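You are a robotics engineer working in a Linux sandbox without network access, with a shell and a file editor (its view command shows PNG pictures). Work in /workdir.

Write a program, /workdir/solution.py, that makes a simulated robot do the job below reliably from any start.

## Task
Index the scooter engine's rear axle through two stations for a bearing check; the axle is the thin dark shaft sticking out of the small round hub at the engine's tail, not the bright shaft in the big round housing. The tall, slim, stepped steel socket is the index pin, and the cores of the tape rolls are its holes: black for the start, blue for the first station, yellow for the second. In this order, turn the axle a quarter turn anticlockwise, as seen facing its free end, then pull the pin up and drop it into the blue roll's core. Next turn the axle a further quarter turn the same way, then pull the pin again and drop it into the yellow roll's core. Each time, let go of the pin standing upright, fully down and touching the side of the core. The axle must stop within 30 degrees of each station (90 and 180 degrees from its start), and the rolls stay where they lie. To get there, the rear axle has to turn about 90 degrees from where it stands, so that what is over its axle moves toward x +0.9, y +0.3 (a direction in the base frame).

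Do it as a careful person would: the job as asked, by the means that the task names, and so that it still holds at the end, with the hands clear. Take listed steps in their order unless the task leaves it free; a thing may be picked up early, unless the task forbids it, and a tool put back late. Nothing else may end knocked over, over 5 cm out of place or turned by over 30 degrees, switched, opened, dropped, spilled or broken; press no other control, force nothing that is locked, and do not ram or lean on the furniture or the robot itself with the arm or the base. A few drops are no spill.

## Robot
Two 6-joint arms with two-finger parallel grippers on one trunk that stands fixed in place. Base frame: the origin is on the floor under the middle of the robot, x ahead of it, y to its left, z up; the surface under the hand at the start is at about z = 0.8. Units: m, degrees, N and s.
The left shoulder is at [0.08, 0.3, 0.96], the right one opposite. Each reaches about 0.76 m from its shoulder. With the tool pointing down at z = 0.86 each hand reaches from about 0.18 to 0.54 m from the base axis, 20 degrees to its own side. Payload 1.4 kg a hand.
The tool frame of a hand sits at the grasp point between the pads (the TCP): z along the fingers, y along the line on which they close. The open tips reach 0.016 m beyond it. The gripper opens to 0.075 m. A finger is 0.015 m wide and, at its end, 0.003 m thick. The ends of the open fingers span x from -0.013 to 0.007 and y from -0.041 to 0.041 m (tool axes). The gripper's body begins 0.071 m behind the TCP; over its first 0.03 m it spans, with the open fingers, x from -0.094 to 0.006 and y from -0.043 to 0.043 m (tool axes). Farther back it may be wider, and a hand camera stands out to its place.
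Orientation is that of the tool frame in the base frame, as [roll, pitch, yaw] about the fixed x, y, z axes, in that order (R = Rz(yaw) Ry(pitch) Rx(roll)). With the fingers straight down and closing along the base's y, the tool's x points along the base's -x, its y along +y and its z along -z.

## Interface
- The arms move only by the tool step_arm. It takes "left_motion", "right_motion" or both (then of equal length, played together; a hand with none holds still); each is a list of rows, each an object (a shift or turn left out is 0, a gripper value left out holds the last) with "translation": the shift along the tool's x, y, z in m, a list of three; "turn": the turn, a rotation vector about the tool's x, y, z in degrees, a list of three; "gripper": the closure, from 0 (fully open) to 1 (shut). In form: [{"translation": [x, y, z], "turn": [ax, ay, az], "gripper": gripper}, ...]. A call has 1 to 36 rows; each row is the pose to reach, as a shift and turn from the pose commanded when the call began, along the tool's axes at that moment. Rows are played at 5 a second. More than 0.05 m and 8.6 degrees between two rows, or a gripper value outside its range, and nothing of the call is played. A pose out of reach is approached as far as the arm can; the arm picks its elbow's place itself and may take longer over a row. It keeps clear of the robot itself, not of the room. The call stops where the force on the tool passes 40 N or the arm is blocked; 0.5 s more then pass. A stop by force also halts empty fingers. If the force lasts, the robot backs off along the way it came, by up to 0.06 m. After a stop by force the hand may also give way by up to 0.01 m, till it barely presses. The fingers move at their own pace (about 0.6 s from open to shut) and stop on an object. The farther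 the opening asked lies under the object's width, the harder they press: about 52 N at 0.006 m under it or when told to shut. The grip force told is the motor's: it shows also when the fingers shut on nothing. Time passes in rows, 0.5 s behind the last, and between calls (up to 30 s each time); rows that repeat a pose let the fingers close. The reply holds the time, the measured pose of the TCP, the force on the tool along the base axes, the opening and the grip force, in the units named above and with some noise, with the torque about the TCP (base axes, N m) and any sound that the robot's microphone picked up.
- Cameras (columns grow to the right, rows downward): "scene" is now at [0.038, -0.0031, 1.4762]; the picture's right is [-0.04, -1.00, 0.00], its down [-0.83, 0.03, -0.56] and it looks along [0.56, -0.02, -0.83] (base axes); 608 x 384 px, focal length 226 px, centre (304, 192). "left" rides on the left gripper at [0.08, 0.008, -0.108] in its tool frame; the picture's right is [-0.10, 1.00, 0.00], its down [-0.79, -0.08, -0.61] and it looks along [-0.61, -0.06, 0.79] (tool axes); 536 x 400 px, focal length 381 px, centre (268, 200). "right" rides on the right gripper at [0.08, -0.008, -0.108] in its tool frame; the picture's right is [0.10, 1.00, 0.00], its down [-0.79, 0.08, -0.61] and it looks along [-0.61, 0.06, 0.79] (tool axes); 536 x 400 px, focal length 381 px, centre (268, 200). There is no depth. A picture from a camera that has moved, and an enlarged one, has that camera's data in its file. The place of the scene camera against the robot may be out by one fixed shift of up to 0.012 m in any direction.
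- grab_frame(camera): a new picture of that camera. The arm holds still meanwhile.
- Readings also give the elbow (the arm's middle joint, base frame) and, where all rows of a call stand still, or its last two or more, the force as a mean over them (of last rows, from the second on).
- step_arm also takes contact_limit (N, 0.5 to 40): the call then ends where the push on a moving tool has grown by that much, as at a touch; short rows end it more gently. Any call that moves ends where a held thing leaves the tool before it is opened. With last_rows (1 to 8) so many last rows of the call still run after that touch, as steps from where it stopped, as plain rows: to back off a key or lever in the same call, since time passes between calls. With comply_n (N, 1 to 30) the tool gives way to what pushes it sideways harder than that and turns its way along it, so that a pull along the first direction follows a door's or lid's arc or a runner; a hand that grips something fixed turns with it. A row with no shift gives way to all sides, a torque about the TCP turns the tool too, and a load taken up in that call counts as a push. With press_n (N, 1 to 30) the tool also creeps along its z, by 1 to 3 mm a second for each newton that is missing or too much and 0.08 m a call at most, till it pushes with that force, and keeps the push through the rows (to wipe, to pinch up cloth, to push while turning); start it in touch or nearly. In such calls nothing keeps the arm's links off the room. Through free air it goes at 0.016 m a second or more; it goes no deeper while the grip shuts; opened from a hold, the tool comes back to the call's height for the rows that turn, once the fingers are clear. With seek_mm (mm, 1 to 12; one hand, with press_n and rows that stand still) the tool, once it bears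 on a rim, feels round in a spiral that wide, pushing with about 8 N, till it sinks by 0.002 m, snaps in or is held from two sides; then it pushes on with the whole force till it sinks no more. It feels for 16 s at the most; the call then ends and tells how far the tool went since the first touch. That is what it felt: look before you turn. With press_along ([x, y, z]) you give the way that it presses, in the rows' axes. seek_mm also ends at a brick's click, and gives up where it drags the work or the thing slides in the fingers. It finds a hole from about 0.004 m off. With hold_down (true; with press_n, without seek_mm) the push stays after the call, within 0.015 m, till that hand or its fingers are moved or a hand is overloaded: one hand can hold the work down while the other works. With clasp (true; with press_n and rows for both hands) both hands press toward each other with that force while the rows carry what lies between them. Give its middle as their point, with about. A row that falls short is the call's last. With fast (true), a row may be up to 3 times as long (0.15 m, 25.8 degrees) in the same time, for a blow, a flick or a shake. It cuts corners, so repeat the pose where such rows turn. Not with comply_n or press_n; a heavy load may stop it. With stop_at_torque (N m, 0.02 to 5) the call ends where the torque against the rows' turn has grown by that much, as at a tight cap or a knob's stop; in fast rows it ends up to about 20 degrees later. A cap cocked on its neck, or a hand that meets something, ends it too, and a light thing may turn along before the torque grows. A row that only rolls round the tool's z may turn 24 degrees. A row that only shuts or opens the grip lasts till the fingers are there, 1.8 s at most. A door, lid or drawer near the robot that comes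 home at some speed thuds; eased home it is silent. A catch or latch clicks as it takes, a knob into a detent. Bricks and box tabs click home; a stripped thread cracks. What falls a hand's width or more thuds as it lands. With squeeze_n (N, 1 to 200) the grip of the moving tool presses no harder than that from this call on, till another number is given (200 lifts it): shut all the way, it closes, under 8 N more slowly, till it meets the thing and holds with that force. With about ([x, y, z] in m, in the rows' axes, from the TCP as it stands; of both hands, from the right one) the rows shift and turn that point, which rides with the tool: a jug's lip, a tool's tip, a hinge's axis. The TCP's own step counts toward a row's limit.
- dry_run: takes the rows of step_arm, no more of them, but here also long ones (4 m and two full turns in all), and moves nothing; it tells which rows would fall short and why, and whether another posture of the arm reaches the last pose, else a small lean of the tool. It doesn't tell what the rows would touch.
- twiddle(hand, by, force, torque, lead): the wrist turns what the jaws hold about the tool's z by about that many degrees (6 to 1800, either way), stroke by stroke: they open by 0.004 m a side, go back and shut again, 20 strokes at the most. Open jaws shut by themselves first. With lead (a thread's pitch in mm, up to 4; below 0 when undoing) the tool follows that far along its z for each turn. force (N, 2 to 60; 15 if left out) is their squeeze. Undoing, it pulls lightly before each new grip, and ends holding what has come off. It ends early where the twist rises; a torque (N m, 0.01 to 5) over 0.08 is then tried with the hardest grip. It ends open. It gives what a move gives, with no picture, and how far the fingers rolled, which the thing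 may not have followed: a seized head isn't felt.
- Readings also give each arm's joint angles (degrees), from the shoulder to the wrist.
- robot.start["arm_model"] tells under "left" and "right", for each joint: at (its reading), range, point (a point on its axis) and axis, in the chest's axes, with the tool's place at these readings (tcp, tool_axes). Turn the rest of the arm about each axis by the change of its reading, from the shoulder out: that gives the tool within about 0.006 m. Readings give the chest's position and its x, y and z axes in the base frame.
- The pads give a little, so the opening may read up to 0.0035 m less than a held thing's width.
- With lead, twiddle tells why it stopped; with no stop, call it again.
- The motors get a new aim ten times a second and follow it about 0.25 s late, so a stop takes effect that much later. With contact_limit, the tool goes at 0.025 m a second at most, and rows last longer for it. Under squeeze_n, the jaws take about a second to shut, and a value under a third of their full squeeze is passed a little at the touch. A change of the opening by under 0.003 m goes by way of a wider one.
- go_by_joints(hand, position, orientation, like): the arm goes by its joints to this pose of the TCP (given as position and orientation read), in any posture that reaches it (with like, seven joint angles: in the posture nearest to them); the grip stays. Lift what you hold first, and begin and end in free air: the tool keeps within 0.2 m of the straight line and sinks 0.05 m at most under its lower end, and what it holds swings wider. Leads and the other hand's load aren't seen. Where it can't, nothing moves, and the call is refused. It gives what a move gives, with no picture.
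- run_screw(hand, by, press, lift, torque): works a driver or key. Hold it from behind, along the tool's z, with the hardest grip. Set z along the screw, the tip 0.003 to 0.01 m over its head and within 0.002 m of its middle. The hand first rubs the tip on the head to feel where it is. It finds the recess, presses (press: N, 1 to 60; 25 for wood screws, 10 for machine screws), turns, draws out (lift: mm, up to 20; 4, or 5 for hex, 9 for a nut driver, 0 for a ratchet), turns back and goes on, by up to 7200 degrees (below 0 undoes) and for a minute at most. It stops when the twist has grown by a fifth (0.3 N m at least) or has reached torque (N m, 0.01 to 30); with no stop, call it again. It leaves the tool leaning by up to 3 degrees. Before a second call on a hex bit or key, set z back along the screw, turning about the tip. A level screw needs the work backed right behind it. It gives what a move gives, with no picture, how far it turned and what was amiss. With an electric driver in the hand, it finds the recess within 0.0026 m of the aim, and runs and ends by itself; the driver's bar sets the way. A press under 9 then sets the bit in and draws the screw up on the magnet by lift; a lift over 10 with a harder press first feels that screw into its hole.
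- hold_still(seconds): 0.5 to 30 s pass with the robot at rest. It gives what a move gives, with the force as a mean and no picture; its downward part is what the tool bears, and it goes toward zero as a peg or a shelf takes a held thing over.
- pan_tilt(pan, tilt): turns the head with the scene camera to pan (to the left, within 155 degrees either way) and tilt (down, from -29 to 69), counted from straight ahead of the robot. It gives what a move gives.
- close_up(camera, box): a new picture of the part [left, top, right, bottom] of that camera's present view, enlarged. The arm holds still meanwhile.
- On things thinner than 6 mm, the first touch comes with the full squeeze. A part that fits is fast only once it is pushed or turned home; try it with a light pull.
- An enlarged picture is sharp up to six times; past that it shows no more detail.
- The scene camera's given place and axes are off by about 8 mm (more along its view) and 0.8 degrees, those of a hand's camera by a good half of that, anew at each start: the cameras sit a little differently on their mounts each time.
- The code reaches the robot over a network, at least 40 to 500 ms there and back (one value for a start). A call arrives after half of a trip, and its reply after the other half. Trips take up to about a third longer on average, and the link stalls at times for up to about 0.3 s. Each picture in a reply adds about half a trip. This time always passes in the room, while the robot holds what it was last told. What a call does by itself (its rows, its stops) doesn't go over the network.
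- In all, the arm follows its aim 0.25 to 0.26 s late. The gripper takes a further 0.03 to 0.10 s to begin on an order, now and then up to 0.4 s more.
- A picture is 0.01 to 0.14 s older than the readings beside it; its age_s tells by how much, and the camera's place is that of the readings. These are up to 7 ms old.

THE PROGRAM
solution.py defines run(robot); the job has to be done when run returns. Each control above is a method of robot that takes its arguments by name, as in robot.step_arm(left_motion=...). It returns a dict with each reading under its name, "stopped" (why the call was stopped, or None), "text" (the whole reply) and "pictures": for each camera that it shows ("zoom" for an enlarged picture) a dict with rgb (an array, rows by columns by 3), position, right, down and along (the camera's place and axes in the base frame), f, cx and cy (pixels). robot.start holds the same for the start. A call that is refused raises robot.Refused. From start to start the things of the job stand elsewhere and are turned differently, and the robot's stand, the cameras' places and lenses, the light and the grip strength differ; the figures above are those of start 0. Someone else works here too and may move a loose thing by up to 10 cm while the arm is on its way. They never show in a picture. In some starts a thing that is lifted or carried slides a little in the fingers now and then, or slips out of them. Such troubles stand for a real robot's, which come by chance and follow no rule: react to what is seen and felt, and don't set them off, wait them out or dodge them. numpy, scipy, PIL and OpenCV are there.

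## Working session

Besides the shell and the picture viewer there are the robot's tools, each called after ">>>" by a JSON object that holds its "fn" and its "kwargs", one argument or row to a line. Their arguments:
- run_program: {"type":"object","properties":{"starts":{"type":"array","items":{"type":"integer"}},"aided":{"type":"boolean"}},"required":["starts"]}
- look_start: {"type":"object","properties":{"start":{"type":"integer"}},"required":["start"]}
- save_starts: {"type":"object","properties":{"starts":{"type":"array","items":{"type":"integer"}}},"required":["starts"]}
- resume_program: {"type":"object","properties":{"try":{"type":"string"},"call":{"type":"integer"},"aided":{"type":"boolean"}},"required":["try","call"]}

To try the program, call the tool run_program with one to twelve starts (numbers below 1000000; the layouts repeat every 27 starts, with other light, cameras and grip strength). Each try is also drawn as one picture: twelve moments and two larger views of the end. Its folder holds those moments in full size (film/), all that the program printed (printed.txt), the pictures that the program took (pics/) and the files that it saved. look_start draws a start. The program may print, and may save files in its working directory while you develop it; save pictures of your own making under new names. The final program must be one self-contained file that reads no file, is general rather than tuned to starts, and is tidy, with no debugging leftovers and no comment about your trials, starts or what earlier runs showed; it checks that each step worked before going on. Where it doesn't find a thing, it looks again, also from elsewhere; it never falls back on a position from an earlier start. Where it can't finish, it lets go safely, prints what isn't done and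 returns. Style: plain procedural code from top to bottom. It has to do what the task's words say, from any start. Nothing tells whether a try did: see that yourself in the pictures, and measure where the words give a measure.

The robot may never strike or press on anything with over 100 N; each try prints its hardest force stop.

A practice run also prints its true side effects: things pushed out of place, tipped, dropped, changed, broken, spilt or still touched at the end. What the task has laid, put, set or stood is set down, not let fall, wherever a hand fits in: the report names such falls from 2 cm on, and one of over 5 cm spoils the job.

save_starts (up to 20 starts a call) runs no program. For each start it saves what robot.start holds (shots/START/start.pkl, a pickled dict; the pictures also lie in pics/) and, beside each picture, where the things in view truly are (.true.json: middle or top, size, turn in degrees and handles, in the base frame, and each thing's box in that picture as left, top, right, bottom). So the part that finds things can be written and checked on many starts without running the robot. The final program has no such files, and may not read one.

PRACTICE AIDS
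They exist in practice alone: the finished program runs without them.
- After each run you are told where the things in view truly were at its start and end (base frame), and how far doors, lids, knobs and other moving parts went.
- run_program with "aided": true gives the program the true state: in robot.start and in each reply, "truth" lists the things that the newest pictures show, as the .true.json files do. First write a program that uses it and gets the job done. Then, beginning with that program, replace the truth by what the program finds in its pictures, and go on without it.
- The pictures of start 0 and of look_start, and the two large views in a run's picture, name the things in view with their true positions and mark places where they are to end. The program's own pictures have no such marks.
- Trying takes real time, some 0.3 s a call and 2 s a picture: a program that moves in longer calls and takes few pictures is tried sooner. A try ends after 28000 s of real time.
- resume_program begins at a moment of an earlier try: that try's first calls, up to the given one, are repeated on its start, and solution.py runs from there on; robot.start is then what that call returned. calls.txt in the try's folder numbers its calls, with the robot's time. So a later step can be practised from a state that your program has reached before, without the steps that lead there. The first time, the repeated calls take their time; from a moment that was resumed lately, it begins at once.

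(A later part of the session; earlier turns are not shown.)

>>> {"fn": "resume_program", "kwargs": {
  "try": "060_start167",
  "call": 111,
  "aided": true
}}

```text
start 167: the program ran to its end; ended at 136 s after 1 calls; force stops 0; side effects: none; picture: runs/072_start167/film.png
truly, at the start (base frame, m): rear axle middle [0.708, -0.237, 0.909], turned to 0.0 degrees (shut 0.0, open 360.0); deep socket middle [0.4, 0.1, 0.84], turned -90.0 degrees; insulating tape middle [0.356, -0.01, 0.809], turned -53.0 degrees; insulating tape middle [0.291, -0.122, 0.809], turned 176.0 degrees; grey hose middle [0.534, -0.158, 0.844]; centre stand middle [0.362, -0.406, 0.905], turned to -0.0 degrees (shut 85.0, open 0.0); gearbox cover middle [0.547, 0.389, 0.807], turned -86.0 degrees; short string of old sealant middle [0.461, -0.398, 0.802]; long string of old sealant middle [0.454, -0.403, 0.802]; insulating tape middle [0.4, 0.1, 0.809], turned -90.0 degrees; grease brush middle [0.58, 0.19, 0.808], turned 2.0 degrees; water pump pliers middle [0.581, -0.384, 0.809], turned -90.0 degrees; piston middle [0.62, 0.24, 0.823], turned -70.0 degrees; pliers handle middle [0.578, -0.368, 0.81], turned to -0.0 degrees (shut -3.0, open 28.0); battery pack latch middle [0.545, 0.5, 0.831], turned to -0.0 degrees (shut 0.0, open 14.0); carburettor float bowl middle [0.65, 0.32, 0.813], turned -78.0 degrees
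truly, at the end (base frame, m): rear axle middle [0.708, -0.237, 0.909], turned to 91.9 degrees (shut 0.0, open 360.0); deep socket middle [0.36, -0.007, 0.84], turned -105.0 degrees; insulating tape middle [0.356, -0.01, 0.809], turned -53.0 degrees; insulating tape middle [0.291, -0.122, 0.809], turned 176.0 degrees; centre stand middle [0.362, -0.406, 0.905], turned to -0.0 degrees (shut 85.0, open 0.0); crankcase bolt middle [0.406, -0.383, 1.082], turned -161.0 degrees; lighter flint wheel middle [0.276, -0.587, 0.865], turned to -0.0 degrees (shut 0.0, open 360.0); lighter gas key middle [0.271, -0.589, 0.859], slid to -0.0 (shut 0.0, open 0.003); crankshaft middle [0.464, -0.328, 1.063], turned to 0.0 degrees (shut 0.0, open 360.0); lighter middle [0.279, -0.587, 0.834], turned -165.0 degrees; crankcase bolt middle [0.452, -0.357, 1.145], turned -161.0 degrees; crankcase bolt middle [0.505, -0.341, 1.102], turned -161.0 degrees; crankcase bolt middle [0.489, -0.346, 1.154], turned -161.0 degrees; long string of old sealant middle [0.454, -0.403, 0.802]; crankcase bolt middle [0.485, -0.382, 1.182], turned -161.0 degrees; short string of old sealant middle [0.461, -0.398, 0.802]
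truly, parts that move: rear axle turns from 0 (shut) to 360 (open) degrees: 0 at the start, -0.1 to 91.9 on the way, 91.9 at the end; centre stand turns from 85 (shut) to 0 (open) degrees: -0 at the start, -0 to -0 on the way, -0 at the end; pliers handle turns from -3 (shut) to 28 (open) degrees: -0 at the start, -0 to -0 on the way, -0 at the end; battery pack latch turns from 0 (shut) to 14 (open) degrees: -0 at the start, -0 to -0 on the way, -0 at the end; ultrasonic cleaner start button slides from 0 (shut) to 3 (open) mm: -0 at the start, -0 to -0 on the way, -0 at the end; crankshaft turns from 0 (shut) to 360 (open) degrees: 0 at the start, 0 to 0 on the way, 0 at the end; lighter flint wheel turns from 0 (shut) to 360 (open) degrees: -0 at the start, -0 to -0 on the way, -0 at the end; lighter gas key slides from 0 (shut) to 3 (open) mm: -0 at the start, -0 to -0 on the way, -0 at the end
[('deep socket', [0.36, -0.007, 0.84], 0, [0.8, 0.88])]
```

```bash
cd /workdir && cp bak/clean_d.py solution.py && md5sum solution.py runs/060_start156/solution.py
```

```text
cc4c09ff0e57215b31bea08f72f1aa4f  solution.py
cc4c09ff0e57215b31bea08f72f1aa4f  runs/060_start156/solution.py
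```

```bash
cd /workdir && md5sum solution.py bak/clean_d.py runs/060_start1{56,67}/solution.py && python3 -c "import ast;ast.parse(open('solution.py').read());print('parses')" && grep -cE "open\(|truth|DBG|LOG|pickle|imwrite" solution.py; grep -H . runs/060_start*/printed.txt
```

```text
cc4c09ff0e57215b31bea08f72f1aa4f  solution.py
cc4c09ff0e57215b31bea08f72f1aa4f  bak/clean_d.py
cc4c09ff0e57215b31bea08f72f1aa4f  runs/060_start156/solution.py
cc4c09ff0e57215b31bea08f72f1aa4f  runs/060_start167/solution.py
parses
0
runs/060_start156/printed.txt:Done.
runs/060_start157/printed.txt:Trouble: the pin has slid too far in the fingers
runs/060_start157/printed.txt:Done.
runs/060_start158/printed.txt:Done.
runs/060_start159/printed.txt:Done.
runs/060_start160/printed.txt:Done.
runs/060_start161/printed.txt:Done.
runs/060_start162/printed.txt:Done.
runs/060_start163/printed.txt:Done.
runs/060_start164/printed.txt:Done.
runs/060_start165/printed.txt:Trouble: the pin has slid too far in the fingers
runs/060_start165/printed.txt:Trouble: the pin has slid too far in the fingers
runs/060_start165/printed.txt:Done.
runs/060_start166/printed.txt:Done.
runs/060_start167/printed.txt:Done.
```

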